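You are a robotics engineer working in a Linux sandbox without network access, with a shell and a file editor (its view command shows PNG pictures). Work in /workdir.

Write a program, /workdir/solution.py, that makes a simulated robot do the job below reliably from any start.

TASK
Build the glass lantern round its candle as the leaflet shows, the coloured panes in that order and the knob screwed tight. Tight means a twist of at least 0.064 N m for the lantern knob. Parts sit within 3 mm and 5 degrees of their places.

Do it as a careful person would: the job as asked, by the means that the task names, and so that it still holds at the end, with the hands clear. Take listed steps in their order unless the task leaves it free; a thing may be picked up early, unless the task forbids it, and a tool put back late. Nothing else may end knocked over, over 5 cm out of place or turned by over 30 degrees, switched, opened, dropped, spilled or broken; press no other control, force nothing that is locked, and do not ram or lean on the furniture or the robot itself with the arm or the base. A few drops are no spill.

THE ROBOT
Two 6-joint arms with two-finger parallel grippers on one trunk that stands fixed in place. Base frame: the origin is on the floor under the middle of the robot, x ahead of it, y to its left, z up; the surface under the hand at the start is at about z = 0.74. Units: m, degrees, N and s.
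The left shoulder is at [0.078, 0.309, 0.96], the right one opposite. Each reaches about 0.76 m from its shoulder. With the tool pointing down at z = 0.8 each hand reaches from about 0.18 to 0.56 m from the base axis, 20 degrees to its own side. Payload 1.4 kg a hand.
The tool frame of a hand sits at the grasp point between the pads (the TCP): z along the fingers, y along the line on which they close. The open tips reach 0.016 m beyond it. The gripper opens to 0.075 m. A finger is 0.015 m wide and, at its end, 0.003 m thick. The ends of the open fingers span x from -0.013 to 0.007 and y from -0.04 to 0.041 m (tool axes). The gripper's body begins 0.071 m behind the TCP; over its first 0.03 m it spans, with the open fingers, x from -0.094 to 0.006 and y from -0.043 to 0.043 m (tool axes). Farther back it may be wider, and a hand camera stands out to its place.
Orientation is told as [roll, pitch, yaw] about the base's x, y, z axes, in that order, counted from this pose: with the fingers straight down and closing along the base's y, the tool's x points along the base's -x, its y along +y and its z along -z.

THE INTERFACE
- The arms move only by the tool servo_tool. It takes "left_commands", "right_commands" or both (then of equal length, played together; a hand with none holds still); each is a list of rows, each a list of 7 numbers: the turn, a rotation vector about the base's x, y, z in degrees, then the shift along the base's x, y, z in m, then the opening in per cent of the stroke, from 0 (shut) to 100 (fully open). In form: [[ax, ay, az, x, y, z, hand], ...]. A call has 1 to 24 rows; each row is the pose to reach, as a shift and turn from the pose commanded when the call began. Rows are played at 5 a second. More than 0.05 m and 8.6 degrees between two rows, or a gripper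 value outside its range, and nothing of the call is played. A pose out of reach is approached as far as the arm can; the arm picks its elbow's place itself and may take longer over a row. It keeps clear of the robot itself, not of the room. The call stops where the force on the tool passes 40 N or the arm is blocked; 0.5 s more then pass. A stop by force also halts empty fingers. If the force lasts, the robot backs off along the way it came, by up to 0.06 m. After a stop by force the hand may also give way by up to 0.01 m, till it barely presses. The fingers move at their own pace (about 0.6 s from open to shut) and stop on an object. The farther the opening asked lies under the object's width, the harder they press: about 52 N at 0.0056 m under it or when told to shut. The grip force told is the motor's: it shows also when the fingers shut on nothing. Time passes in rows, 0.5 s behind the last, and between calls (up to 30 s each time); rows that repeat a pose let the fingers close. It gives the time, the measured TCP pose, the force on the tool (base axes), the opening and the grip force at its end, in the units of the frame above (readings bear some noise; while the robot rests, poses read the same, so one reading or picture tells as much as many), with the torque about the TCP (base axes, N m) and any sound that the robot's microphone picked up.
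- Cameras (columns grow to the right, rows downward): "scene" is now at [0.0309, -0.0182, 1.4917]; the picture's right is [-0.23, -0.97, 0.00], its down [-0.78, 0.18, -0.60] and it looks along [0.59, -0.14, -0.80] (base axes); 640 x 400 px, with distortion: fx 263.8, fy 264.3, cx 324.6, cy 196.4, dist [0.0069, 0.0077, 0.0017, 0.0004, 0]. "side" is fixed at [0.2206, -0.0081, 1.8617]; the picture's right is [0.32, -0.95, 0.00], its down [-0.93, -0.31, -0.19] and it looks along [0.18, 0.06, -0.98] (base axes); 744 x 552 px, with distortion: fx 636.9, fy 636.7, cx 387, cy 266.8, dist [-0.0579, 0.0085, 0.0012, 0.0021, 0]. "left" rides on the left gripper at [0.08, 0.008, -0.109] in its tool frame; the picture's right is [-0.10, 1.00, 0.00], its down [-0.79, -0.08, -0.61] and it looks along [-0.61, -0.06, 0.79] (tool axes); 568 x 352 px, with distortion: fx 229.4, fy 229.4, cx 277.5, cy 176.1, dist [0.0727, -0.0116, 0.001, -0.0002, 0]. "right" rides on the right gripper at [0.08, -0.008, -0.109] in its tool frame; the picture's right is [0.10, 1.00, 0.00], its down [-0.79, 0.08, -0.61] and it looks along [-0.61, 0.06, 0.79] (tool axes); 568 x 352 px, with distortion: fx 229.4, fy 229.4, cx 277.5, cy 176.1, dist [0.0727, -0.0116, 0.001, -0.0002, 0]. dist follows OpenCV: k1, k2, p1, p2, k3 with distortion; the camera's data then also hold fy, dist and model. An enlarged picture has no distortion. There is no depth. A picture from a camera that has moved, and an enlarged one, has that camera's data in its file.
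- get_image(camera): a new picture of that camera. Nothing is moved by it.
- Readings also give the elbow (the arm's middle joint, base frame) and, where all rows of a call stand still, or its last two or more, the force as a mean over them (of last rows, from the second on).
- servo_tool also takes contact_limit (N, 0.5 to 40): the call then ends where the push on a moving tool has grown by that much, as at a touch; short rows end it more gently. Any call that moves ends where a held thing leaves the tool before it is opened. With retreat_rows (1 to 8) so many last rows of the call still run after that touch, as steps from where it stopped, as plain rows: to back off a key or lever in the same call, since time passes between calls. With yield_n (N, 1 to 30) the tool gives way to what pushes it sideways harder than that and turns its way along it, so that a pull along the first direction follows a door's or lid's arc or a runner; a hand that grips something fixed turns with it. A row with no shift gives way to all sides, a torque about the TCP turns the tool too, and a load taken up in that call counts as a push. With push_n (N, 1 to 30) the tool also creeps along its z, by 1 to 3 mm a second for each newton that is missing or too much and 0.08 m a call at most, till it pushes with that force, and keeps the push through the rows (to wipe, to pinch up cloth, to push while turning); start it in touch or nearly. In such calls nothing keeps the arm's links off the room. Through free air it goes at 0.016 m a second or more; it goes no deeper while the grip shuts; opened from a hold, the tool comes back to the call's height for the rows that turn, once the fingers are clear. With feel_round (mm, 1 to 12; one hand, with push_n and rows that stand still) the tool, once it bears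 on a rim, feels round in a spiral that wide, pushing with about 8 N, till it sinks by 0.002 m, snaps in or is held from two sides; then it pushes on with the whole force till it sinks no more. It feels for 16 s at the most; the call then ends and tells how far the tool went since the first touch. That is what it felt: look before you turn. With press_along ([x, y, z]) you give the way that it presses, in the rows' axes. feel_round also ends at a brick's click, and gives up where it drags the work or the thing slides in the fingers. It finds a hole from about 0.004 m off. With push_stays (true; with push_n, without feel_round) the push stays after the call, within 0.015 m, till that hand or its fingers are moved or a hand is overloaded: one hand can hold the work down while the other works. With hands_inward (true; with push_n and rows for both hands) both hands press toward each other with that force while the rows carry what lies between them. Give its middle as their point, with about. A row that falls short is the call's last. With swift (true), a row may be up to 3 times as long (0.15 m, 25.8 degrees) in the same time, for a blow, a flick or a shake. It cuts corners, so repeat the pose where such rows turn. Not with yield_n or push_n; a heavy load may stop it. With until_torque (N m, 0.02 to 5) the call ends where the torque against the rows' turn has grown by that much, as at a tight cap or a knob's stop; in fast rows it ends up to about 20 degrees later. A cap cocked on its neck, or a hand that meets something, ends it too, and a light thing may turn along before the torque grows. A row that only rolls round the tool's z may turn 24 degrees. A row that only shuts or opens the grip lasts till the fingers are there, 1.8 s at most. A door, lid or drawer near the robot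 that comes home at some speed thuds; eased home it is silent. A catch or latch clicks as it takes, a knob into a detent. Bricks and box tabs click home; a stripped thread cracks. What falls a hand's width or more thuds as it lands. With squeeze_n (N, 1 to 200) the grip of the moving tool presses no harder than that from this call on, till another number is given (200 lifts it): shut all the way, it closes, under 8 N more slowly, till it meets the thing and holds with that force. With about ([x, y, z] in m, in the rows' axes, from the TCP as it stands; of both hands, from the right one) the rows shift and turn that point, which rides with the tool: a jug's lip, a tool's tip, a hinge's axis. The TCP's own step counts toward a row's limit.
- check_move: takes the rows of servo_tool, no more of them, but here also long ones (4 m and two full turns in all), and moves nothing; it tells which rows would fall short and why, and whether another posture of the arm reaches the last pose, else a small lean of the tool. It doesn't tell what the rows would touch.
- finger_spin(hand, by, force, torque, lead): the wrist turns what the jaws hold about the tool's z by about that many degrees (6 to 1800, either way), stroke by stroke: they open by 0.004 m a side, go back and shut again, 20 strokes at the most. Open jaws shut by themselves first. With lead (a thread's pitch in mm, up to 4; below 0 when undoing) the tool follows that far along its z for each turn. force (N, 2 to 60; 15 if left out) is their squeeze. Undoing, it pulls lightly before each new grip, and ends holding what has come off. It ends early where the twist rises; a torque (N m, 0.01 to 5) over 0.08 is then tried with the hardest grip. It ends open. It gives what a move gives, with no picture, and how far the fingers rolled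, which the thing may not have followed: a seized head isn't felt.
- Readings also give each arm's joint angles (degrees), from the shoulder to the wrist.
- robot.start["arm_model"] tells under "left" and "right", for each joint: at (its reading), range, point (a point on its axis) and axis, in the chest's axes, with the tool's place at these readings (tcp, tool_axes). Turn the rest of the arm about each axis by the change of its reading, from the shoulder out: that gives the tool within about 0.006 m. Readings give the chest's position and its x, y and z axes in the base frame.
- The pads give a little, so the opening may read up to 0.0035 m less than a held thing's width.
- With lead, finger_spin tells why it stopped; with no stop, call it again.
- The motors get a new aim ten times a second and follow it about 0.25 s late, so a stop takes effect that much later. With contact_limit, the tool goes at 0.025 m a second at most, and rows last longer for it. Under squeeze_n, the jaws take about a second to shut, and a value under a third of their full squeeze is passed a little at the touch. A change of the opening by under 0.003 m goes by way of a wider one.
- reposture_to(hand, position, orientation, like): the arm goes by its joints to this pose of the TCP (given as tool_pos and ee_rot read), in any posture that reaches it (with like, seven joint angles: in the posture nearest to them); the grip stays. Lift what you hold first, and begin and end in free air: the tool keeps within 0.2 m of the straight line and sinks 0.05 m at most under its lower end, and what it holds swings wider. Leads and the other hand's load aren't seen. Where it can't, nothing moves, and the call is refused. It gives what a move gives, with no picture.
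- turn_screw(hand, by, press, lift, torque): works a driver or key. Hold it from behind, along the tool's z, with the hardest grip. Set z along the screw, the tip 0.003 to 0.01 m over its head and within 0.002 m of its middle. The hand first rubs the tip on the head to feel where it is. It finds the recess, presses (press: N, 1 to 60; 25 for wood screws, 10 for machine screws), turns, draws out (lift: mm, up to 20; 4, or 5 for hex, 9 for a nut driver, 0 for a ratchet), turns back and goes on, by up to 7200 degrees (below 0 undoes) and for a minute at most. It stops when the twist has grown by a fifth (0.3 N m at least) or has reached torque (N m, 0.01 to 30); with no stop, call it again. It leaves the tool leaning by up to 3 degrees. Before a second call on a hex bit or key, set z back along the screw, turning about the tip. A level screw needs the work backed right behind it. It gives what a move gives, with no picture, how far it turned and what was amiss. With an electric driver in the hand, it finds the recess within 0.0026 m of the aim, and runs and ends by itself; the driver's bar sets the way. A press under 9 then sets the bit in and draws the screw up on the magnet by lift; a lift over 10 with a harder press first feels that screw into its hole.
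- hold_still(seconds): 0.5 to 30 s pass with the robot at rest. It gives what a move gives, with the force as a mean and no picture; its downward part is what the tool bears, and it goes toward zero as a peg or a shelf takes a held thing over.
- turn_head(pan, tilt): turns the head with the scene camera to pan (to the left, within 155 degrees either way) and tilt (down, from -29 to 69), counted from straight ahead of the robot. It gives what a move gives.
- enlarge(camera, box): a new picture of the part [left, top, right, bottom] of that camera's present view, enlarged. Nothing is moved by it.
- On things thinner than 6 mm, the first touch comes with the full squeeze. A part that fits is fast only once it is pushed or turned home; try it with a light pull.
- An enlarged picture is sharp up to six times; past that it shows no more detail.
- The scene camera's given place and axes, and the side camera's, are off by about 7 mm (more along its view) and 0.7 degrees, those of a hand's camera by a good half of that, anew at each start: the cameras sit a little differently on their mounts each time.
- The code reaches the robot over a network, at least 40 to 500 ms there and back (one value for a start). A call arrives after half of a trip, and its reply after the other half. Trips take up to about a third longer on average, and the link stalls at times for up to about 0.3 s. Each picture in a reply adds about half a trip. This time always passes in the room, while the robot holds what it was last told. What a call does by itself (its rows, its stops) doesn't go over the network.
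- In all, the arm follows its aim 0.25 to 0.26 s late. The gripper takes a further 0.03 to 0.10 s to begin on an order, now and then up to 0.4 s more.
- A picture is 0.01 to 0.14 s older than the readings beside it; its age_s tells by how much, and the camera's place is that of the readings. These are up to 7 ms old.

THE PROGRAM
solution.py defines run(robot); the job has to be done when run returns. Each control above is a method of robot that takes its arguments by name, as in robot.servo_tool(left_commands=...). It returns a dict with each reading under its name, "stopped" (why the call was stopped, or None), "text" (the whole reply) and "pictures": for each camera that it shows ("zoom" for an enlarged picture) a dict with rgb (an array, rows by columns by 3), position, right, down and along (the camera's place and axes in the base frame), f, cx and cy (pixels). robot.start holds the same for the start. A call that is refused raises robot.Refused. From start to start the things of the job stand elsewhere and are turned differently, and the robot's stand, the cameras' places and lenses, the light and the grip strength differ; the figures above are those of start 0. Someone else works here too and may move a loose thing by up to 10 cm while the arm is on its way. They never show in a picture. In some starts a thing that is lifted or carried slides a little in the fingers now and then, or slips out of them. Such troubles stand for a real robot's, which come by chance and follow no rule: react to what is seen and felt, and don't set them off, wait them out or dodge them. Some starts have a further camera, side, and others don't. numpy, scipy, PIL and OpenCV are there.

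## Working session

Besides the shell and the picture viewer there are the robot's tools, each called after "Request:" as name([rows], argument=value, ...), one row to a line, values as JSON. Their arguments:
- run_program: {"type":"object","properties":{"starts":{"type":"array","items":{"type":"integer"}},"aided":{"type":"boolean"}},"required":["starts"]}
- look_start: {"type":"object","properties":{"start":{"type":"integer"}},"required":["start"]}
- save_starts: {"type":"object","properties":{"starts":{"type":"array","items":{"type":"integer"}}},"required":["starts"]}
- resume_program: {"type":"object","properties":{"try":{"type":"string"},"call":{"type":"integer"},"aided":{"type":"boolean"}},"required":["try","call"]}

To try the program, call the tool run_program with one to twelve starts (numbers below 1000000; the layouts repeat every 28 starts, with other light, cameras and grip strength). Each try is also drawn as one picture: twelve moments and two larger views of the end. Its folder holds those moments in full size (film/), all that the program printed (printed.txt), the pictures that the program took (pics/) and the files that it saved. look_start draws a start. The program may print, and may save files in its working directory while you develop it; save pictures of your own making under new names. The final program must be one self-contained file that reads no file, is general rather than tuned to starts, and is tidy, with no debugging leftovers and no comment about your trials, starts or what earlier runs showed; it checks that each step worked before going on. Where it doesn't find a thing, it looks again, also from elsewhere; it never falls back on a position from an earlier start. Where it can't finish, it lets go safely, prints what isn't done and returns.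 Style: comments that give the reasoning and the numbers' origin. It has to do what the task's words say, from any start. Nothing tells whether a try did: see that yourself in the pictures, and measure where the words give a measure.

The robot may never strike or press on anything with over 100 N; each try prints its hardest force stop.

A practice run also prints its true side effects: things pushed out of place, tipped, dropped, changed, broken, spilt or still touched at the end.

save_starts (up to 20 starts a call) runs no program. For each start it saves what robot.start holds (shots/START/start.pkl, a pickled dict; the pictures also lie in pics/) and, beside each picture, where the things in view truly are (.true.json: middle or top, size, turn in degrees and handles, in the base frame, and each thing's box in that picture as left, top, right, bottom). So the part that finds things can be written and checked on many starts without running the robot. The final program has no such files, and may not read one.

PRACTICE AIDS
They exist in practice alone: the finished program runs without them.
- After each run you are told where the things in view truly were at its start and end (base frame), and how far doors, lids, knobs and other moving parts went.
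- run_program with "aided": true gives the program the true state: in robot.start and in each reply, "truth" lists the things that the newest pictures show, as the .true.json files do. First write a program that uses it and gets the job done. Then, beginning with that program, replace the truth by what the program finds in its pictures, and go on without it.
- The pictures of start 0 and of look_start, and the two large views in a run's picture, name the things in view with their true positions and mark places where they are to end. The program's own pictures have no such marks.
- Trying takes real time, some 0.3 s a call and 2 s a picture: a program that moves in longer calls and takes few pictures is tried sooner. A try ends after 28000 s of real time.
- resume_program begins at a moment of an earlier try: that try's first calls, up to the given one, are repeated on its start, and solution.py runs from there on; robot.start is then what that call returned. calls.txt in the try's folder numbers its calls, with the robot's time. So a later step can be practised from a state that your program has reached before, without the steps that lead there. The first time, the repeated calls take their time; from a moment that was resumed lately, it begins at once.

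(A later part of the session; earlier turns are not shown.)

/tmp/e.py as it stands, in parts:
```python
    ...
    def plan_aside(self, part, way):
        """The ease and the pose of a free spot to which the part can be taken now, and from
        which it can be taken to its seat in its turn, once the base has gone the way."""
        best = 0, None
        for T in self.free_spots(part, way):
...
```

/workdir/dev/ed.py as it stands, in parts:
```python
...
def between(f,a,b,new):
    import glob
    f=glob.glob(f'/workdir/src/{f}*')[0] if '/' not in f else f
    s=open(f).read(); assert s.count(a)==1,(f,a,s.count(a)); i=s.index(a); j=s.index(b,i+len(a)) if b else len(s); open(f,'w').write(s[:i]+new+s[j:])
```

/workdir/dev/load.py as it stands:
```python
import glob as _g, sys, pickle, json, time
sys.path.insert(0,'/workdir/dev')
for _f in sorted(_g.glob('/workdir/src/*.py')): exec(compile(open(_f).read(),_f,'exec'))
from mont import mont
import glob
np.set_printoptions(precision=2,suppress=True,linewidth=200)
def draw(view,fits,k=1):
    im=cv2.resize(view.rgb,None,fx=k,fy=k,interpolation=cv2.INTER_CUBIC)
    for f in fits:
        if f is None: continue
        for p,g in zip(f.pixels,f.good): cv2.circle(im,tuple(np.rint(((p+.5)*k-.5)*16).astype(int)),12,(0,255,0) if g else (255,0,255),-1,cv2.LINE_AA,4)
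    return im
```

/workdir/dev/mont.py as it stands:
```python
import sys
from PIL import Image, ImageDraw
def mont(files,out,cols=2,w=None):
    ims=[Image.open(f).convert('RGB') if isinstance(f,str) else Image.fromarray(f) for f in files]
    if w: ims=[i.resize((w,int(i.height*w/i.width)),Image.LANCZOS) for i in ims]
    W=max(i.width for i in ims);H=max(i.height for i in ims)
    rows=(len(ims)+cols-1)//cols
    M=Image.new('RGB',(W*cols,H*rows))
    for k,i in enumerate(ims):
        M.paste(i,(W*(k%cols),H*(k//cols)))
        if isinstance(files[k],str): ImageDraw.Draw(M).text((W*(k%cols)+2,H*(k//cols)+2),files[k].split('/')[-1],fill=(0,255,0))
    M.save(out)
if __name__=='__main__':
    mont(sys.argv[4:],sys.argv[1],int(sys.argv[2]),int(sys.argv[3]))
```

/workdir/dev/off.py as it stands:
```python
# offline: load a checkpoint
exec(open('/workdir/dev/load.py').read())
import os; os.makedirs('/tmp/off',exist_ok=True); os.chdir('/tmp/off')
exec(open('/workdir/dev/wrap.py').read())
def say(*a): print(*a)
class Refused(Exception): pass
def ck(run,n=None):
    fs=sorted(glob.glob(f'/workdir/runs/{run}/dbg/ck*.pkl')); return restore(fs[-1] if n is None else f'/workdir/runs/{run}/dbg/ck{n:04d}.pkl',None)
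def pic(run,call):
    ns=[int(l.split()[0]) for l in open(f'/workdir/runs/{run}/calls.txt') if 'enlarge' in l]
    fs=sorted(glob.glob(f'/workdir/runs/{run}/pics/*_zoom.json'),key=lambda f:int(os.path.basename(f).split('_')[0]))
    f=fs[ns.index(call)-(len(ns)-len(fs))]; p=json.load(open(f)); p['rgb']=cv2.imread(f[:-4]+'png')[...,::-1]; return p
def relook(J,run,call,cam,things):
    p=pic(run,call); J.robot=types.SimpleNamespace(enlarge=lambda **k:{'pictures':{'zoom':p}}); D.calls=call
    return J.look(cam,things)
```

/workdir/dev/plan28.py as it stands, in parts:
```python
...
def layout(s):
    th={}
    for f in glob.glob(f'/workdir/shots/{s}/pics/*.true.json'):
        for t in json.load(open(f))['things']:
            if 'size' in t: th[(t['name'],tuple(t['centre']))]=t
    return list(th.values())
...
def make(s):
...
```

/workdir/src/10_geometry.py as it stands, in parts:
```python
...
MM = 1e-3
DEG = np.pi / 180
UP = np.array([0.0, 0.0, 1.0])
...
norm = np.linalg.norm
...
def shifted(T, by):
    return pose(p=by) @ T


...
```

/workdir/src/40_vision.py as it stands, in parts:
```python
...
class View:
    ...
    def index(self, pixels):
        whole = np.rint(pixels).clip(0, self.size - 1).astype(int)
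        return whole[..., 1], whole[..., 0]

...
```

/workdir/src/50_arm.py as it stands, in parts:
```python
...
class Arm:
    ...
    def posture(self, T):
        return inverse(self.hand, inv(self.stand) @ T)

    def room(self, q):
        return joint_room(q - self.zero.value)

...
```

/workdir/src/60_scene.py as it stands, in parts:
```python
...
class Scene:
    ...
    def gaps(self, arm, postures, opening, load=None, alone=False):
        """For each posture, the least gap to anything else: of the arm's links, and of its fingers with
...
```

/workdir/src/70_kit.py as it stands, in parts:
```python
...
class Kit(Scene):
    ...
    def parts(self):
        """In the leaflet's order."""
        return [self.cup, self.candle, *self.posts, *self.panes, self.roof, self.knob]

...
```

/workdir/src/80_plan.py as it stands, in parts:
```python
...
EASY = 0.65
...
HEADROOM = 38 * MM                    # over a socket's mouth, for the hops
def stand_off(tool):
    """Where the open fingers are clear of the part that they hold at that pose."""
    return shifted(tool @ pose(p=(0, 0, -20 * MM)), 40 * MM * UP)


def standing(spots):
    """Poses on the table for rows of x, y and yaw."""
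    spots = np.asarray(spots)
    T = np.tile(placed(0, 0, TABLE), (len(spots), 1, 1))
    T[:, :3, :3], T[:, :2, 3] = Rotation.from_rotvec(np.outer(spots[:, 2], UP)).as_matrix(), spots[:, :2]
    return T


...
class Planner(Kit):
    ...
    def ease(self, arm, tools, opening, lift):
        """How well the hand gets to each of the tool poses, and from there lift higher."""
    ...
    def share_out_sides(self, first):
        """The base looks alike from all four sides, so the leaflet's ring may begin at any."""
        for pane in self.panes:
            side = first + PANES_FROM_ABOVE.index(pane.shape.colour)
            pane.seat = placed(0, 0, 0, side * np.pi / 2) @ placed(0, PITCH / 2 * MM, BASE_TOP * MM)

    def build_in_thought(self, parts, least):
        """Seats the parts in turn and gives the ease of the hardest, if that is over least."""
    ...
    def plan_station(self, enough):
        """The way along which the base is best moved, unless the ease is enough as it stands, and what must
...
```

```bash
cd /workdir; cat dev/wrap.py; cat dev/p28.sh; ls dev exp; cat dev/mock.sh
```

```text
# ================= debugging wrapper (not part of the final program)
import os, sys, pickle, time, types, traceback
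cv2.setNumThreads(1)
np.set_printoptions(precision=2, suppress=True, linewidth=200)
class D: calls=0; t=0; n=0; fits=[]; truth=[]; log=None; view=None; pic=None; job=None
def say(*a):
    if D.log is None: os.makedirs('dbg',exist_ok=True); D.log=open('log.txt','w',buffering=1)
    print('%d t%.0f'%(D.calls,D.t),*a,file=D.log)
def tw(T): d=to_twist(T); return '[%.1f %.1f %.1f | %.1f %.1f %.1f]'%(*d[:3]/DEG,*d[3:]/MM)
class Proxy:
    def __init__(s,r): s.r=r; s.start=r.start; s.Refused=r.Refused
    def __getattr__(s,name):
        f=getattr(s.r,name)
        def g(**k):
            D.calls+=1
            r=f(**k)
            D.t=r.get('time',D.t) or D.t
            if 'zoom' in r.get('pictures',{}): D.pic=r['pictures']['zoom']; D.truth=r.get('truth') or []
            else:
                odd=[l for l in r['text'].split('\n') if not l.startswith(('left_','right_','time','chest','head')) and l.strip()]
                txt=' / '.join(odd)
                if r['stopped'] or txt not in D.__dict__.get('common',()): say('   ROBOT',name,r['stopped'],txt[:300]) if (r['stopped'] or any(w in txt.lower() for w in ('sound','heard','click','thud','crack','reach','short','micro'))) else None
            return r
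        return g
def _draw(view,fits):
    im=view.rgb.copy()
    for f in fits:
        for p,g in zip(f.pixels,f.good): cv2.circle(im,tuple(np.rint(p*16).astype(int)),9,(0,255,0) if g else (255,0,255),-1,cv2.LINE_AA,4)
    return im
_pic,_try,_look=Scene.picture,Scene.try_fit,Scene.look
def picture_(s,camera,*a,**k):
    v=_pic(s,camera,*a,**k); D.view=v; D.fits=[]
    if v: cv2.imwrite('dbg/%04d.jpg'%D.calls,v.rgb[...,::-1],[1,92])
    return v
def try_(s,camera,view,thing,*a):
    E=inv(s.cameras[camera].pose)@thing.pose
    r=_try(s,camera,view,thing,*a)
    q=D.fits[-1][1] if a else 0
    if a and not (r and r.quality>max(.7,q.quality+min(.08,.35*(1-q.quality))+4/len(q.good))): return r
    D.fits.append((thing,r,E,'JUMP-' if a else '')); return r
def look_(s,camera,things,*a,**k):
    v=_look(s,camera,things,*a,**k)
    if D.view:
        cv2.imwrite('dbg/%04d.jpg'%D.calls,_draw(D.view,{t:f for t,f,*_ in D.fits if f}.values())[...,::-1],[1,88])
        say('  look',camera,*['%s:%s'%(j+t.name.replace(' ','_'),f and '%.2f/%d%s'%(f.quality,len(f.good),tw(inv(E)@f.pose))) for t,f,E,j in D.fits])
    return v
Scene.picture,Scene.try_fit,Scene.look=picture_,try_,look_
_follow=Arm.follow
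def follow_(s,path,*a,**k):
    try: return _follow(s,path,*a,**k)
    finally:
        W=s.frames(np.array(path)[-1])[-1]
        say('  move',s.hand[0],(s.pose[:3,3]/MM).round().astype(int),'err',((s.pose[:3,3]-W[:3,3])/MM).round(1),'dq',(s.joints-np.array(path)[-1])/DEG,'w%.1f'%(s.width/MM),'F',getattr(s,'reply',{}).get(s.hand+'_ft_force'),'Tz',getattr(s,'reply',{}).get(s.hand+'_ft_torque',[0]*3)[2])
Arm.follow=follow_
_land=Arm.land
def land_(s,goal,point,*a):
    n=s.landings.copy(); _land(s,goal,point,*a); say('  land',''.join(str(j+1) if s.landings[j]>n[j] else '.' for j in range(6)),tw(inv(goal)@s.pose@point),'trim',(s.trim/DEG).round(1))
Arm.land=land_
_pursue=Arm.pursue
def pursue_(s,T,*a):
    _pursue(s,T,*a); say('  pursue',s.hand[0],(s.pose[:3,3]/MM).round().astype(int),'err',((s.pose[:3,3]-T[:3,3])/MM).round(1),(turn_vector(s.pose[:3,:3]@T[:3,:3].T)/DEG).round(1),'F',s.reply[s.hand+'_ft_force'],s.reply[s.hand+'_ft_torque'])
Arm.pursue=pursue_
class _P(pickle.Pickler):
    def persistent_id(s,o):
        if isinstance(o,Proxy): return 'robot'
        if isinstance(o,(type,types.FunctionType)) and globals().get(getattr(o,'__name__',''))is o and o.__module__==Arm.__module__: return o.__name__
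def checkpoint(job,what=''):
    with open('dbg/ck%04d.pkl'%D.calls,'wb') as f: _P(f,2).dump(job)
    say('CHECKPOINT',what)
def restore(path,robot):
    class U(pickle.Unpickler):
        def persistent_load(s,k): return robot if k=='robot' else globals()[k]
    D.calls=int(path[-8:-4]); old=U(open(path,'rb')).load()
    new=Job(types.SimpleNamespace(start=pickle.load(open('/workdir/shots/0/start.pkl','rb'))))
    pairs=list(zip(old.belief.unknowns,new.belief.unknowns))+[(old.arms[h],new.arms[h]) for h in SIDE]
    for o,n in pairs:
        for k,v in n.__dict__.items():
            if k not in o.__dict__ or (isinstance(o,Thing) and k not in('belief','slot','value','parent','known','seat','seated','name','home','host')): setattr(o,k,v)
    for k,v in new.__dict__.items():
        if k not in old.__dict__: setattr(old,k,v)
    return old
def traced(cls,name,ck=False):
    f=getattr(cls,name)
    def g(s,*a,**k):
        what=' '.join([name]+[getattr(x,'name',None) or x.hand for x in a if isinstance(x,(Thing,Arm))])
        checkpoint(s,what) if ck else say('>',what)
        try: return f(s,*a,**k)
        except Trouble as e:
            if not getattr(e,'told',0): e.told=1; say('TROUBLE in',what,':',e)
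            raise
    setattr(cls,name,g)
RESUME=None
def main(robot): _run(robot)
_run=globals().get('run')
def run(robot):
    say('start'); t=time.process_time()
    try: main(Proxy(robot))
    except Exception: say(traceback.format_exc()); print('CRASH',traceback.format_exc()[-300:])
    say('END cpu %.0f'%(time.process_time()-t))
_take,_sight,_height=Job.take,Job.sight,Job.height
def take_(s,part,ease,arm,grip):
    say('> take',arm.hand,part.name,'ease %.2f tilt %.0f'%(ease,np.arccos(-grip[2,2])/DEG),'pad',apply(grip,PAD)/MM,'q',(arm.posture(part.pose@grip)/DEG).round()); return _take(s,part,ease,arm,grip)
def sight_(s,part,*a,**k):
    r=_sight(s,part,*a,**k); g,gs=s.goal(part); say('  off',tw(inv(g)@part.pose),'mis %.2f'%s.misplaced(part),'sd',np.sqrt(np.diag(part.doubt(gs[0])))/spread(1,1)); return r
def height_(s,part):
    r=_height(s,part); m='  at '+tw(inv(s.goal(part)[0])@part.pose)+(' F%s'%part.parent.reply[part.parent.hand+'_ft_force'] if isinstance(part.parent,Arm) else '')
    if m!=D.__dict__.get('last'): say(m); D.last=m
    return r
Job.take,Job.sight,Job.height=take_,sight_,height_
for n in ('fit_part','enter','screw','make_room','recover'): traced(Job,n,True)
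for n in ('lower','let_go','locate','shift_base','set_aside','put_back','put_down','search','survey'): traced(Job,n)
_dip=Arm.dip
def dip_(s,d,*a):
    if d>0: say('  peck')
    _dip(s,d,*a)
Arm.dip=dip_
cd /workdir; (OMP_NUM_THREADS=1 python3 dev/plan28.py $(seq 0 13) > /tmp/a.txt 2>&1 & OMP_NUM_THREADS=1 python3 dev/plan28.py $(seq 14 27) > /tmp/b.txt 2>&1; wait); cat /tmp/a.txt /tmp/b.txt | sed 's/1\.0\//+/g'
dev:
build.sh
cal0.py
creep.py
crop.py
dims.py
ed.py
fing.py
id1.py
id2.pkl
id2.py
id3.py
id4.py
kin0.py
lib.py
load.py
mock.py
mock.sh
mont.py
off.py
p28.sh
plan28.py
reach.py
reach2.py
reach3.py
show.sh
summ.py
t_find.py
wrap.py

exp:
base.py
cal0.py
creep.py
e1.py
e2.py
e3.py
e4.py
e5.py
e6.py
e7.py
f1.py
f2.py
f3.py
f4.py
f5.py
f6.py
f7.py
g1.py
guard.py
vis.py
cd /workdir; export OMP_NUM_THREADS=1; python3 dev/mock.py ${1:-0 26} > /tmp/m1.txt 2>&1 & FAIL=0.06 python3 dev/mock.py ${2:-12 23} > /tmp/m2.txt 2>&1; wait; tail -qn 25 /tmp/m1.txt /tmp/m2.txt
```

```bash
cd /workdir; cat dev/plan28.py; cat /tmp/a.txt /tmp/b.txt | sed 's/1\.0\//+/g' | cut -c1-220
```

```text
exec(open('/workdir/dev/off.py').read())
import types
def layout(s):
    th={}
    for f in glob.glob(f'/workdir/shots/{s}/pics/*.true.json'):
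        for t in json.load(open(f))['things']:
            if 'size' in t: th[(t['name'],tuple(t['centre']))]=t
    return list(th.values())
def tp(t): return placed(*t['centre'][:2],t['foot_top_z'][0],t['yaw']*DEG)
def make(s):
    J=Job(types.SimpleNamespace(start=pickle.load(open(f'/workdir/shots/{s}/start.pkl','rb'))))
    th=layout(s);g=lambda n:[t for t in th if n in t['name']]
    m=lambda L,d=0:placed(*np.mean([t['centre'][:2] for t in L],0),.74,(L[0]['yaw']+d)*DEG)
    for t,T in ((J.base,tp(g('lantern base')[0])),(J.roof,tp(g('lantern roof')[0])),(J.knob,tp(g('lantern knob')[0])),(J.cup,tp(g('brass candle')[0])),(J.candle,tp(g('cream')[0])),(J.post_holder,m(g('grooved'))),(J.pane_holder,m(g('glass pane'),90))): t.value=T; t.known=True
    for k,p in enumerate(J.posts): p.parent=J.post_holder;p.value=placed((k-1.5)*.054,0,.009);p.known=True
    for p in J.panes: p.parent=J.pane_holder;p.value=inv(J.pane_holder.value)@tp(g(p.shape.colour+' glass')[0]);p.known=True
    H=np.concatenate([t.hull for t in J.things]);lo,hi=H.min(0),H.max(0)
    J.leaflet.value=placed(hi[0]+.095,(lo[1]+hi[1])/2,.74);J.leaflet.known=True
    J.table=cv2.boxPoints(((float(min(lo[0]-.02,.26)+.3),float((lo[1]+hi[1])/2)),(.6,float(hi[1]-lo[1]+.04)),0))
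    for a in J.arms.values(): a.motors=np.array([60*SIDE[a.hand],-15,10,-25,0,0])*DEG
    J.share_out_corners(); return J
if __name__=='__main__':
  for s in map(int,sys.argv[1:]):
    J=make(s);o=[];t0=time.time();J.share_out_sides(0)
    def aside(p,w,least):
        e,T=J.plan_aside(p,w); o.append('<%s %.1f %s>'%(p.name,e,T is not None and round(norm((T-p.pose)[:2,3])/MM)))
        if e>least: p.value=T
    J.set_aside=aside
    e0=J.outlook(J.base.pose,0);w,met=J.plan_station(EASY)
    if w is not None:
        for p in met: aside(p,w,0)
        h=J.handle(w);o.append('[%.1f: %d legs %d %d %d° dL%d h%.1f%s]'%(e0,len(w)-1,*((w[-1]-w[0])/[MM,MM,DEG]).round(),norm(w[-1][:2]-[.06,.3])/MM,h[0],h[1].hand[0]));J.base.value=standing(w)[-1];J.share_out_corners()
    for p in J.parts:
        if p is J.posts[0]: J.fetch_nearer(J.knob)
        if p is J.panes[0]: J.share_out_sides(J.best_ring()[1])
        J.fetch_nearer(p)
        e,a,g=J.plan(p);o.append(('%s%.1f/%d'%(a.hand[0],e,round(np.arccos(-g[2,2])/DEG))+('z%d'%round(apply(g,PAD)[2]/MM) if p in J.panes else '')).replace('0.','.') if e<.8 else a.hand[0]);p.parent=p.host;p.value=p.seat;p.seated=True
    print(s,*o,'%.0fs'%(time.time()-t0),flush=True)
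0 <candle 1.0 134> [-0.0: 20 legs -190 10 0° dL455 h1.0r] r r r l l l l.6/50z108 l l l.6/50z114 r r.6/35 14s
1 [0.2: 8 legs -80 50 -11° dL394 h1.0l] r l l l l l l l.8/35z103 l l r l.6/30 5s
2 [-0.0: 11 legs -50 110 -52° dL460 h0.6l] l.5/25 l l l l l l.5/45z95 l.4/45z95 l l.7/35z95 r.7/55 l.6/35 10s
3 [0.4: 4 legs -40 10 -11° dL442 h1.0l] l.5/25 l r l l l l.7/45z103 l l l.7/45z103 r r.6/30 16s
4 [-0.0: 14 legs -120 -70 11° dL402 h1.0l] l r l l l l l l l l r l.6/30 8s
5 [0.1: 7 legs -70 40 -17° dL440 h1.0r] r r r l l l l l l.7/45z108 l.7/45z108 r r.6/25 11s
6 [0.1: 6 legs -60 30 -11° dL398 h1.0r] r l l l l l l l l l r l.6/30 5s
7 <cup 0.9 60> [-0.0: 11 legs -110 0 6° dL430 h1.0r] l r l l l l l.8/35z95 l l l r l.6/30 9s
8 <candle 0.9 121> [-0.0: 23 legs -230 40 -34° dL496 h0.7r] r r r l l l l r.6/55z114 l.5/50z103 l.7/45z103 r r.6/25 12s
9 <cup 0.8 165> [0.3: 19 legs -190 0 -57° dL489 h0.6r] l r r r l l l.7/45z103 r.7/45z103 l l.7/45z108 r r.5/40 13s
10 [-0.0: 8 legs -30 50 -40° dL496 h0.9l] r.5/50 l l.8/45 l l l l.4/60z114 l.7/35z108 l l.4/55z114 r l.5/40 8s
11 <candle 1.0 280> [-0.0: 15 legs -150 20 23° dL486 h1.0r] r l r r l l l.3/60z114 l.5/50z103 l l r r.5/40 12s
12 [-0.0: 10 legs -100 10 11° dL403 h1.0l] l l <knob 0.6 150> l l l l l l l l l l.6/30 4s
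13 [0.2: 2 legs -10 0 11° dL475 h1.0l] r.5/50 l l.8/40 l l l l.5/55z114 l l l.6/50z114 l l.6/35 8s
14 <cup 0.7 117> <candle 1.0 259> [-0.0: 20 legs -200 20 -11° dL431 h0.9r] l.7/15 r l l l l l l l l.7/40z103 r r.6/30 22s
15 [-0.1: 6 legs -60 10 -34° dL390 h1.0l] l l l l l l l l l l r l.6/30 4s
16 <candle 1.0 152> [-0.0: 14 legs -140 -40 17° dL442 h0.5r] r l r l l l l.7/45z103 l.7/45z103 l l r r.6/35 12s
17 <cup 0.9 77> [0.2: 9 legs -90 30 11° dL427 h1.0r] r r r l l l l.7/45z103 l l l r r.6/35 14s
18 [-0.1: 9 legs -80 40 -52° dL436 h1.0l] l l l l l l l l.8/40z103 l.7/45z103 l l l.6/30 9s
19 [0.4: 3 legs -20 10 -17° dL531 h1.0r] r r r r r l r.7/45z103 r l.7/45z103 r.8/40z103 r r.6/30 13s
20 <knob 0.6 62> [-0.0: 7 legs -70 -10 23° dL450 h1.0l] l.6/15 l l l l l l.6/50z114 l l l.7/45z103 r l.6/30 10s
21 <candle 1.0 95> [-0.0: 15 legs -150 -30 -6° dL458 h1.0r] r r r l l l l.6/50z114 l l l.6/50z114 r r.6/35 11s
22 [-0.0: 5 legs -50 20 29° dL419 h1.0l] l l l l l l l l l l.8/40z103 r l.6/30 4s
23 <knob 0.6 149> [-0.0: 24 legs -170 -120 -6° dL471 h0.5r] r.5/50 r r l l l l.4/60z114 l.7/45z103 l l r r.6/25 11s
24 <candle 1.0 102> [-0.0: 21 legs -210 0 -6° dL394 h0.5l] r.5/50 l l l l l l l l l r l.6/30 10s
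25 [-0.0: 8 legs -80 -30 40° dL438 h1.0l] l l l l l l l.7/35z95 l.7/45z103 l l r l.6/35 10s
26 [0.6: 8 legs -80 -10 0° dL357 h1.0r] l l l l l l l l l l r l.6/30 3s
27 [-0.0: 2 legs -20 -10 11° dL470 h1.0l] r.6/20 r l l l l l l l.5/55z114 l.6/50z114 r l.6/35 5s
```

```bash
cd /workdir; cat dev/mock.py; cat dev/off.py dev/ed.py
```

```text
# crude dry run: ideal arms, every look succeeds (or fails at random)
exec(open('/workdir/dev/plan28.py').read().split("if __name__")[0])
LOG=[]
def say(*a): LOG.append(' '.join(map(str,a)))
def checkpoint(*a): say('CK',a[1])
class Refused(Exception): pass
class R:
    Refused=Refused
    def reposture_to(s,**k): raise Refused
    def servo_tool(s,**k):
        h='left' if 'left_commands' in k else 'right'; rows=np.array(k[h+'_commands']); a=s.J.arms[h]; T0=forward(h,a.command); D.calls+=1
        assert np.isfinite(rows).all() and 0<len(rows)<=24
        Ts=[T0]+[pose(turn(r[:3]*DEG)@T0[:3,:3],T0[:3,3]+r[3:6]) for r in rows]
        for A,B in zip(Ts,Ts[1:]):
            d=to_twist(inv(A)@B); assert norm(d[:3])<8.6*DEG and norm(d[3:])<.05,d
        s.t+=len(rows)*.2+.8
        T=Ts[-1]; q=inverse(h,T)/DEG; S=SIDE[h]; w=rows[-1,6]/100*STROKE; P=apply(T,PAD)
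        if w==0: w=(a.load or min([s.J.base]+s.J.parts,key=lambda p:min(norm(apply(p.pose@t@g,PAD)-P) for g in p.grips[::17] for t in p.turns))).width
        spin=turn_vector(T[:3,:3]@T0[:3,:3].T)[2]; kn=s.J.knob; tq=0
        if kn.parent is s.J.roof and rows[-1,6]==0:
            kn.value=kn.value.copy(); kn.value[2,3]=max(.064,kn.value[2,3]+spin/6.28*.001); tq=.25*(kn.value[2,3]<=.064)
        return {'stopped':None,'text':'',h+'_width':w,h+'_tool_pos':T[:3,3],h+'_ee_rot':Rotation.from_matrix(T[:3,:3]@TOOL_DOWN).as_euler('xyz',degrees=True),h+'_joint angles':[-S*q[0],q[1],0,q[2]+90,q[3]+90,S*q[4]+90,S*q[5]],h+'_ft_force':[0,0,0],h+'_ft_torque':[0,0,tq]}
rng=np.random.default_rng(1); FAIL=float(os.environ.get('FAIL',0))
def look(s,c,things,*a): return [bool(rng.random()>FAIL)]*len(things)
def find(s,t,*a): t.value=t.pose; t.parent=None; t.known=True; return True
Scene.look=look; Scene.find=find; Job.survey=lambda s:None; LAG[:]*=.3; STIFFNESS[:]=1e4
for n in map(int,sys.argv[1:]):
    J=make(n); r=R(); r.J=J; r.t=0; J.robot=r; t0=time.time(); LOG.clear(); D.calls=0
    for a in J.arms.values(): a.robot=r; a.command=a.motors
    for p in J.posts: p.seat=None
    try: J.build()
    except Exception: print(*LOG[-2:],*[l for l in traceback.format_exc().split('\n') if '/src/' in l][-3:],traceback.format_exc().split('\n')[-2],sep='\n')
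    print(n,'calls',D.calls,'t',round(r.t),'cpu',round(time.time()-t0),flush=True); open(f'/tmp/mock{n}.txt','w').write('\n'.join(LOG))
# offline: load a checkpoint
exec(open('/workdir/dev/load.py').read())
import os; os.makedirs('/tmp/off',exist_ok=True); os.chdir('/tmp/off')
exec(open('/workdir/dev/wrap.py').read())
def say(*a): print(*a)
class Refused(Exception): pass
def ck(run,n=None):
    fs=sorted(glob.glob(f'/workdir/runs/{run}/dbg/ck*.pkl')); return restore(fs[-1] if n is None else f'/workdir/runs/{run}/dbg/ck{n:04d}.pkl',None)
def pic(run,call):
    ns=[int(l.split()[0]) for l in open(f'/workdir/runs/{run}/calls.txt') if 'enlarge' in l]
    fs=sorted(glob.glob(f'/workdir/runs/{run}/pics/*_zoom.json'),key=lambda f:int(os.path.basename(f).split('_')[0]))
    f=fs[ns.index(call)-(len(ns)-len(fs))]; p=json.load(open(f)); p['rgb']=cv2.imread(f[:-4]+'png')[...,::-1]; return p
def relook(J,run,call,cam,things):
    p=pic(run,call); J.robot=types.SimpleNamespace(enlarge=lambda **k:{'pictures':{'zoom':p}}); D.calls=call
    return J.look(cam,things)
def sub(f,a,b):
    import glob
    f=glob.glob(f'/workdir/src/{f}*')[0] if '/' not in f else f
    s=open(f).read(); assert s.count(a)==1,(f,a,s.count(a)); open(f,'w').write(s.replace(a,b))
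def between(f,a,b,new):
    import glob
    f=glob.glob(f'/workdir/src/{f}*')[0] if '/' not in f else f
    s=open(f).read(); assert s.count(a)==1,(f,a,s.count(a)); i=s.index(a); j=s.index(b,i+len(a)) if b else len(s); open(f,'w').write(s[:i]+new+s[j:])
```

```bash
cd /workdir; cat > /tmp/k.py <<'E'
exec(open('/workdir/dev/plan28.py').read().split("if __name__")[0])
for s,name,h in ((6,'knob','left'),(24,'cup','right'),(3,'cup','left'),(27,'cup','right')):
    J=make(s);J.share_out_sides(0);p=getattr(J,name);a=J.arms[h]
    w,met=J.plan_station(EASY)
    for m in met: m.value=J.plan_aside(m,w)[1]
    J.base.value=standing(w)[-1]
    J.build_in_thought(J.parts[:J.parts.index(p)],1)
    for g in p.grips[[0,2,3,5,7,10]]:
      o=[]
      for T,lift in((p.pose,50*MM),(shifted(p.target,p.short*UP),p.depth+HEADROOM)):
        tools=T@p.turns@g
        e=J.ease(a,tools,p.opening,lift);k=e.argmax();t=tools[k]
        q=a.posture(np.stack([t,stand_off(t),shifted(t,UP*lift)]))
        o+=['%.2f'%e[k],(J.gaps(a,q,p.opening,alone=True)/MM).round(1).ravel(),round(a.room(q).min()/DEG)]
      print(s,name,round(np.arccos(-g[2,2])/DEG),*o)
E
OMP_NUM_THREADS=1 python3 /tmp/k.py
```

```text
6 knob 0 -0.07 [ 1.   2.1  1.  35.1  1.  31. ] -1 -0.44 [71.   7.  70.1 56.9 70.7 43.9] -7
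6 knob 10 -3.82 [nan nan nan nan nan nan] -57 -0.04 [68.6  6.1 66.5 55.6 66.8 42.9] -1
6 knob 15 0.08 [10.4  1.2  7.8 38.9 10.4 29.6] 5 0.57 [69.7  6.3 70.7 54.8 70.5 42.5] 9
6 knob 25 0.66 [38.   2.5 20.9 37.2 16.3 29.1] 28 1.00 [65.6  7.  74.  53.1 73.7 42. ] 17
6 knob 35 0.62 [32.8  2.3 10.8 35.2 17.2 28.8] 52 1.00 [59.1  6.2 74.5 51.1 74.4 41.7] 18
6 knob 50 0.20 [ 0.6  1.6  8.8 31.9 19.7 29.1] 44 1.00 [45.2  6.7 76.1 47.8 76.  42. ] 30
24 cup 0 -3.82 [nan nan nan nan nan nan] -57 0.91 [30.4  3.9 38.  62.8 37.6 57.9] 23
24 cup 10 -3.82 [nan nan nan nan nan nan] -57 0.74 [26.7  2.9 47.7 54.3 51.1 54.6] 28
24 cup 15 -3.82 [nan nan nan nan nan nan] -57 0.66 [29.7  2.5 34.4 52.4 29.7 47.8] 33
24 cup 25 -3.82 [nan nan nan nan nan nan] -57 0.52 [54.   2.  62.5 60.1 54.  56. ] 57
24 cup 35 0.83 [23.8  9.8 40.1 36.3 33.7 29.9] 12 0.45 [37.7  1.7 48.5 58.1 53.7 55.7] 35
24 cup 50 0.65 [ 8.6  9.8 39.  33.  36.4 30.2] 13 0.52 [24.6  2.  14.6 54.8 27.6 56. ] 47
3 cup 0 -0.06 [ 3.7 -4.3 21.  24.7 11.  24.7] -1 0.91 [20.9  3.9 38.  63.9 32.  57.9] 21
3 cup 10 -0.12 [-7.1  8.7 -0.6 23.1 -7.1 19.6] 2 0.74 [47.5  2.9 44.1 62.6 47.5 56.9] 32
3 cup 15 -0.01 [ 1.5  8.8  6.7 31.   1.5 25.8] 0 0.66 [29.2  2.5 32.1 61.8 29.2 56.5] 47
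3 cup 25 0.71 [ 9.4  2.8 16.6 28.1  9.4 20.9] 25 0.52 [ 6.5  2.   9.2 60.1  6.5 56. ] 63
3 cup 35 0.62 [21.4  2.3 35.5 33.2 25.8 29.9] 20 0.45 [35.4  1.7 24.6 58.1 35.4 55.7] 35
3 cup 50 -0.11 [-66.6   0.3 -97.8 -12.7 -84.8   0.3] -2 0.52 [10.   2.  12.8 49.9 27.2 56. ] 28
27 cup 0 1.00 [42.1  9.8 76.5 42.1 76.2 32.1] 24 0.02 [15.1  3.9 18.3 58.4 18.3 57.9] 0
27 cup 10 1.00 [37.7  9.8 76.3 40.8 76.1 31.1] 17 -3.82 [nan nan nan nan nan nan] -57
27 cup 15 1.00 [33.1  8.8 72.2 40.  73.6 30.7] 28 0.16 [35.6  2.5 40.1 54.3 37.3 56.5] 4
27 cup 25 1.00 [34.8  8.7 67.  38.3 69.3 30.2] 20 0.52 [24.   2.  51.4 50.2 46.5 47.1] 24
27 cup 35 1.00 [31.7  9.8 25.7 36.3 31.7 29.9] 28 0.45 [27.7  1.7 24.3 37.8 31.1 48.5] 53
27 cup 50 0.78 [ 8.6  8.9 58.7 33.  58.6 30.2] 28 0.52 [23.4  2.  23.6 23.4 23.4 37.6] 66
```

```bash
cd /workdir; cat > /tmp/k.py <<'E'
exec(open('/workdir/dev/plan28.py').read().split("if __name__")[0])
for t in layout(6):
    if 'knob' in t['name'] or 'brass' in t['name']: print(t)
E
OMP_NUM_THREADS=1 python3 /tmp/k.py; grep -h "> take .* knob" runs/024*/log.txt; grep -h "> take .* cup" runs/024*/log.txt
```

```text
{'name': 'brass candle cup', 'centre': [0.339, -0.153, 0.756], 'size': [0.047, 0.047, 0.032], 'yaw': -6.0, 'tilt': 0, 'foot_top_z': [0.74, 0.772], 'box': [-23, 67, 2, 106]}
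{'name': 'lantern knob', 'centre': [0.278, -0.191, 0.754], 'size': [0.028, 0.028, 0.028], 'yaw': 31.0, 'tilt': 0, 'foot_top_z': [0.74, 0.768]}
611 t1103 > take right knob ease 0.69 tilt 40 pad [ 0.  0. 16.] q [  5.  40.  19. -68.  39.  75.]
161 t251 > take right knob ease 0.77 tilt 25 pad [ 0.  0. 16.] q [ 13.  60. -21. -62.   7.  13.]
644 t1038 > take left knob ease 0.73 tilt 35 pad [-0.  0. 16.] q [-52.  59. -19. -73.  -6.  -8.]
828 t1469 > take left knob ease 0.49 tilt 35 pad [ 0.  0. 16.] q [-21.   3.  18. -56.  -1.  -1.]
739 t1211 > take right knob ease 0.69 tilt 40 pad [ 0.  0. 16.] q [  18.   19.   66. -117.   26.   33.]
38 t78 > take left knob ease 0.77 tilt 25 pad [ 0.  0. 16.] q [-50.  48.  -0. -73.  -2.  -5.]
816 t1791 > take right knob ease 0.77 tilt 25 pad [ 0.  0. 16.] q [ 14.  11.  63. -94.  15.  33.]
666 t1075 > take left knob ease 0.75 tilt 30 pad [ 0.  0. 16.] q [-26.  64. -31. -59. -16. -30.]
630 t1089 > take right knob ease 0.77 tilt 25 pad [ 0.  0. 16.] q [  6.  15.  58. -95. -13. -29.]
627 t1043 > take right knob ease 0.75 tilt 30 pad [ 0.  0. 16.] q [ -12.   24.   47. -100.    8.   14.]
634 t1094 > take left knob ease 0.53 tilt 45 pad [-0. -0. 16.] q [ -50.   40.   29. -113.   -9.   -8.]
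615 t1088 > take right knob ease 0.69 tilt 40 pad [ 0.  0. 16.] q [   8.   19.   60. -104.   32.   48.]
813 t1555 > take right knob ease -0.00 tilt 10 pad [ 0.  0. 16.] q [ 41.  22. -13. -15.  -2.   6.]
817 t1555 > take right knob ease -0.46 tilt 0 pad [ 0.  0. 16.] q [ 46.  17.  -6.  -7.  -3. 120.]
821 t1555 > take right knob ease -0.45 tilt 0 pad [ 0.  0. 16.] q [ 46.  17.  -6.  -8.  -3. 120.]
825 t1555 > take right knob ease -0.46 tilt 0 pad [ 0.  0. 16.] q [ 46.  17.  -6.  -7.  -3. 120.]
829 t1555 > take right knob ease -0.46 tilt 0 pad [ 0.  0. 16.] q [ 46.  17.  -6.  -7.  -3. 120.]
833 t1555 > take right knob ease -0.46 tilt 0 pad [ 0.  0. 16.] q [ 46.  17.  -6.  -7.  -3. 120.]
837 t1555 > take right knob ease -0.46 tilt 0 pad [ 0.  0. 16.] q [ 46.  17.  -6.  -7.  -3. 120.]
100 t172 > take right cup ease 0.95 tilt 0 pad [ 0.  0. 24.] q [  1.  31.  28. -58.  -0.   3.]
77 t116 > take left cup ease 0.95 tilt 0 pad [ 0.  0. 24.] q [-60.  61. -29. -32.  -0. -62.]
39 t59 > take left cup ease 1.00 tilt 15 pad [ 0. -0. 24.] q [-41.  39.  13. -67.   1.   4.]
152 t245 > take left cup ease 0.84 tilt 10 pad [ 0.  0. 24.] q [-31.  27.  34. -69.  -6. -36.]
131 t273 > take right cup ease 0.68 tilt 25 pad [-0.  0. 24.] q [ 20.  66. -36. -54.   1.   1.]
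74 t116 > take right cup ease 0.95 tilt 0 pad [ 0.  0. 24.] q [ 45.  45.   2. -46.   0.   5.]
73 t120 > take right cup ease 0.95 tilt 0 pad [ 0.  0. 24.] q [ 22.  17.  51. -68.  -0.  26.]
96 t155 > take right cup ease 0.95 tilt 0 pad [ 0.  0. 24.] q [ 26.  13.  56. -69.  -0.  37.]
115 t193 > take right cup ease 0.95 tilt 0 pad [ 0.  0. 24.] q [  9.  33.  25. -57.   0.   2.]
68 t115 > take left cup ease 0.64 tilt 50 pad [ 0.  0. 24.] q [-60.  58.  -8. -99.   8.   8.]
112 t199 > take right cup ease 0.95 tilt 0 pad [ 0.  0. 24.] q [ -2.  28.  32. -60.   0.   6.]
74 t141 > take left cup ease 0.68 tilt 25 pad [ 0.  0. 24.] q [-55.  60. -26. -59.   1.   2.]
```

```bash
cd /workdir; cat > /tmp/e.py <<'E'
exec(open('/workdir/dev/ed.py').read())
between('20','        normals /= norm(normals, axis=1)[:, None]\n','        rims = zip','''        normals = np.r_[normals, normals * [1, 1, 0], [UP, -UP]]    # upright planes box a taper in
        normals = np.unique((normals / norm(normals, axis=1)[:, None]).round(9), axis=0)
        self.solids.append((normals, (np.r_[a, b] @ normals.T).max(0)))
''')
E
python3 /tmp/e.py; bash dev/p28.sh | cut -c1-200
```

```text
0 <candle 1.0 134> [-0.0: 20 legs -190 10 0° dL455 h1.0r] r r r l l l l.6/50z108 l l l.6/50z114 r r 13s
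1 [0.2: 8 legs -80 50 -11° dL394 h1.0l] r l l l l l l l.8/35z103 l l r l 4s
2 [-0.0: 11 legs -50 110 -52° dL460 h0.6l] l.5/25 l l l l l l.5/45z95 l.4/45z95 l l.7/35z95 r.7/55 l.7/40 9s
3 [0.4: 4 legs -40 10 -11° dL442 h1.0l] l.5/25 l r l l l l.7/45z103 l l l.7/45z103 r r 13s
4 [-0.0: 14 legs -120 -70 11° dL402 h1.0l] l r l l l l l l l l r r.7/40 9s
5 [0.1: 7 legs -70 40 -17° dL440 h1.0r] r r r l l l l l l.7/45z108 l.7/45z108 r r 12s
6 [0.1: 6 legs -60 30 -11° dL398 h1.0r] r l l l l l l l l l r l 5s
7 <cup 0.9 95> [-0.0: 11 legs -110 0 6° dL430 h1.0r] l r l l l l l.8/35z95 l l l r l 9s
8 <candle 1.0 182> [-0.0: 23 legs -230 40 -34° dL496 h0.7r] r r r l l l l r.6/55z114 l.5/50z103 l.7/45z103 r r 11s
9 <cup 0.9 198> [0.3: 19 legs -190 0 -57° dL489 h0.6r] r r r r l l l.7/45z103 r.7/45z103 l l.7/45z108 r r 11s
10 [-0.0: 8 legs -30 50 -40° dL496 h0.9l] r.5/50 l l.8/45 l l l l.4/60z114 l.7/35z108 l l.4/55z114 r l.7/45 7s
11 <candle 1.0 155> [-0.0: 15 legs -150 20 23° dL486 h1.0r] r r r r l l l.3/60z114 l.5/50z103 l l r r 12s
12 [-0.0: 10 legs -100 10 11° dL403 h1.0l] l l <knob 0.8 150> l l l l l l l l l l 4s
13 [0.2: 2 legs -10 0 11° dL475 h1.0l] r.5/50 l l.8/40 l l l l.5/55z114 l l l.6/50z114 l l.7/45 8s
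14 <cup 0.7 117> <candle 1.0 229> [-0.0: 20 legs -200 20 -11° dL431 h0.9r] l.7/15 r l l l l l l l l.7/40z103 r r 18s
15 [-0.1: 6 legs -60 10 -34° dL390 h1.0l] l l l l l l l l l l r l 4s
16 <candle 1.0 167> [-0.0: 12 legs -120 -40 23° dL458 h0.6r] r r r l l l l.6/55z114 l l l.7/45z103 r r 11s
17 <cup 0.9 97> [0.2: 9 legs -90 30 11° dL427 h1.0r] r r r l l l l.7/45z103 l l l r r 14s
18 [-0.1: 9 legs -80 40 -52° dL436 h1.0l] l l l l l l l l.8/40z103 l.7/45z103 l l l.8/45 10s
19 [0.4: 3 legs -20 10 -17° dL531 h1.0r] r r r r r l r.7/45z103 r l.7/45z103 r.8/40z103 r r 13s
20 <knob 0.8 62> [-0.0: 7 legs -70 -10 23° dL450 h1.0l] l.6/15 l l l l l l.6/50z114 l l l.7/45z103 r l 9s
21 <candle 1.0 95> [-0.0: 15 legs -150 -30 -6° dL458 h1.0r] r r r l l l l.6/50z114 l l l.6/50z114 r r.8/45 11s
22 [-0.0: 5 legs -50 20 29° dL419 h1.0l] l l l l l l l l l l.8/40z103 r l 3s
23 <knob 0.8 149> [-0.0: 24 legs -170 -120 -6° dL471 h0.5r] r.5/50 r r l l l l.4/60z114 l.7/45z103 l l r r 10s
24 <candle 1.0 102> [-0.0: 21 legs -210 0 -6° dL394 h0.5l] r.5/50 l l l l l l l l l r l 10s
25 [-0.0: 8 legs -80 -30 40° dL438 h1.0l] l l l l l l l.7/35z95 l.7/45z103 l l r l.7/40 10s
26 [0.6: 8 legs -80 -10 0° dL357 h1.0r] l l l l l l l l l l r l 3s
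27 [-0.0: 2 legs -20 -10 11° dL470 h1.0l] r.6/20 r l l l l l l l.5/55z114 l.6/50z114 r l 5s
```

```bash
cd /workdir; bash dev/mock.sh
```

```text
At the blue pane: no clear way for the right arm.
The lantern is built and its knob is tight.
0 calls 265 t 787 cpu 183
The lantern is built and its knob is tight.
26 calls 247 t 759 cpu 29
At the cup: the base does not follow the hand.
At the yellow pane: the yellow pane is not where it was.
At the yellow pane: the yellow pane is not where it was.
At the roof: the roof is not where it was.
The lantern is built and its knob is tight.
12 calls 287 t 855 cpu 21
At the cup: the base does not follow the hand.
At the cup: the base is not where it was.
The lantern is built and its knob is tight.
23 calls 284 t 845 cpu 128
```

```bash
cd /workdir; grep -n -B25 -A12 "TROUBLE" /tmp/mock0.txt | cut -c1-170
```

```text
200-  off [-0.0 -0.0 0.2 | -0.7 -0.8 48.0] mis 16.00 sd [ 3.39  3.19  2.67 21.65 20.68  3.95]
201-  land 1234.. [-0.1 -0.1 -0.1 | 1.3 -0.8 -1.5] trim [-0.1  0.  -0.  -0.  -0.   0. ]
202-  at [-0.1 -0.1 -0.1 | 1.3 -0.8 26.5] F[0, 0, 0]
203-  off [-0.1 -0.1 -0.1 | 1.3 -0.8 26.5] mis 8.86 sd [ 3.39  3.19  2.67 21.72 20.71  3.95]
204-  off [-0.1 -0.1 -0.1 | 1.3 -0.8 26.5] mis 8.86 sd [ 3.39  3.19  2.67 21.72 20.71  3.95]
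205-  move r [ 228 -189  992] err [ 0.3 -0.5 -0. ] dq [-0.17  0.    0.    0.   -0.    0.  ] w38.0 F [0, 0, 0] Tz 0
206-  off [-0.1 -0.1 -0.1 | 1.3 -0.8 26.5] mis 8.86 sd [ 3.39  3.19  2.67 21.72 20.71  3.95]
207-  move r [136 -18 952] err [ 0.8 -0.2 -0. ] dq [-0.17  0.    0.    0.   -0.    0.  ] w38.0 F [0, 0, 0] Tz 0
208-  off [-0.1 -0.1 -0.1 | 1.3 -0.8 26.5] mis 8.86 sd [ 3.39  3.19  2.67 21.72 20.71  3.95]
209-  land 1234.. [-0.0 -0.0 -0.0 | 0.3 -0.1 -0.3] trim [-0.1  0.  -0.  -0.  -0.   0. ]
210-  at [-0.0 -0.0 -0.0 | 0.3 -0.1 18.7] F[0, 0, 0]
211-  off [-0.0 -0.0 -0.0 | 0.3 -0.1 18.7] mis 6.22 sd [ 3.39  3.19  2.67 21.74 20.7   3.95]
212-  peck
213-  at [-0.2 -0.2 -0.0 | 0.4 -0.3 5.7] F[0, 0, 0]
214-  off [-0.2 -0.2 -0.0 | 0.4 -0.3 5.7] mis 1.90 sd [ 3.45  3.19  2.67 21.79 20.74  4.2 ]
215-> lower left post 2
216-  pursue l [304  14 867] err [-0.  0. -0.] [ 0.  0. -0.] F [0, 0, 0] [0, 0, 0]
217-> let_go left post 2 base
218-  move l [304  14 867] err [-0.  0. -0.] dq [-0. -0.  0.  0.  0. -0.] w20.0 F [0, 0, 0] Tz 0
219-  at [-0.0 -0.0 -0.0 | 0.0 -0.0 -2.0]
220-  move l [304  14 927] err [-0.  0. -0.] dq [ 0.  0.  0.  0. -0.  0.] w38.0 F [0, 0, 0] Tz 0
221-  off [-0.0 -0.0 -0.0 | 0.0 -0.0 -1.0] mis 0.33 sd [ 3.6   3.35  2.85 21.84 20.76  4.65]
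222-  at [-0.0 -0.0 -0.0 | 0.0 -0.0 -1.0]
223-CK fit_part blue pane
224-> take left blue pane ease 0.63 tilt 50 pad [ 30.   0. 108.] q [-19.  35.   9. -92.  17.  15.]
225:TROUBLE in fit_part blue pane : no clear way for the right arm
226-CK recover
227-  move l [304  14 927] err [-0.  0. -0.] dq [ 0.  0.  0.  0. -0. -0.] w38.0 F [0, 0, 0] Tz 0
228-  move l [304  14 987] err [-0.  0. -0.] dq [ 0. -0.  0.  0. -0. -0.] w38.0 F [0, 0, 0] Tz 0
229-  move r [136 -18 952] err [-0. -0. -0.] dq [-0.  0.  0.  0. -0. -0.] w38.0 F [0, 0, 0] Tz 0
230-  move l [ 197  536 1066] err [ 0.7 -0.4 -0. ] dq [-0.17 -0.    0.    0.   -0.   -0.  ] w38.0 F [0, 0, 0] Tz 0
231-  move r [ 197 -536 1066] err [ 0.7  0.4 -0. ] dq [ 0.17 -0.    0.    0.    0.    0.  ] w38.0 F [0, 0, 0] Tz 0
232-> locate blue pane
233-CK fit_part blue pane
234-> take left blue pane ease 0.65 tilt 50 pad [ 20.   0. 114.] q [-19.  33.  11. -92.  18.  16.]
235-  move l [555 162 916] err [ 0.4  1.4 -0. ] dq [0.16 0.   0.   0.   0.   0.  ] w21.0 F [0, 0, 0] Tz 0
236-  move l [569 159 864] err [-0.7 -2.5 -0. ] dq [-0.28  0.    0.    0.    0.   -0.  ] w21.0 F [0, 0, 0] Tz 0
237-  land 1234.. [-0.0 0.2 0.1 | 1.7 -0.3 0.6] trim [-0.1 -0.  -0.  -0.  -0.  -0. ]
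```

```bash
cd /workdir; cat exp/guard.py; ls runs | tail -5; cat runs/027*/printed.txt | head -40; ls runs/024_start39/film | head -20
```

```text
import re
def main(robot):
    J=Job(robot); a=J.arms['right']; J.park(J.arms['left']); rng=np.random.default_rng(1); rec=[]
    start=forward('right',a.command)
    while len(rec)<260:
        y,z,yaw,tilt=rng.uniform([-.45,.76,-110,0],[.12,1.02,110,50]); z=.76+(z-.76)**2/.26
        T0=placed(.38,y,z,yaw*DEG)@pose(turn([0,-tilt*DEG,0])@TOOL_DOWN)
        Ts=np.array([shifted(T0,(-.01*k,0,0)) for k in range(24)]); ok=np.cumprod(joint_room(inverse('right',Ts))>2*DEG).astype(bool)
        if ok.sum()<8: continue
        Ts=Ts[ok]
        rows=[np.r_[turn_vector(T[:3,:3]@start[:3,:3].T)/DEG,T[:3,3]-start[:3,3],90].tolist() for T in Ts]
        r=robot.r.check_move(right_commands=rows); rec.append((Ts,r['text']))
    pickle.dump(rec,open('rec.pkl','wb'))
024_start39
024_start58
025_start23
026_start23
027_start33
00_0s.png
01_37s.png
02_98s.png
03_150s.png
04_246s.png
05_352s.png
06_556s.png
07_766s.png
08_952s.png
09_1117s.png
10_1376s.png
11_1567s.png
```

```bash
cd /workdir; python3 dev/mont.py view/m.jpg 2 700 start0/pics/000_side.png runs/024_start39/film/05_352s.png; python3 - <<'E'
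import pickle,glob,re,collections
c=collections.Counter()
for f in glob.glob('/workdir/runs/02[67]*/rec.pkl'):
    for Ts,t in pickle.load(open(f,'rb')):
        for m in re.findall(r'[a-z][a-z \']{12,}',t): c[m]+=1
for k,v in c.most_common(20): print(v,k)
E
```

```text
Traceback (most recent call last):
  File "<stdin>", line 5, in <module>
TypeError: cannot use a string pattern on a bytes-like object
```

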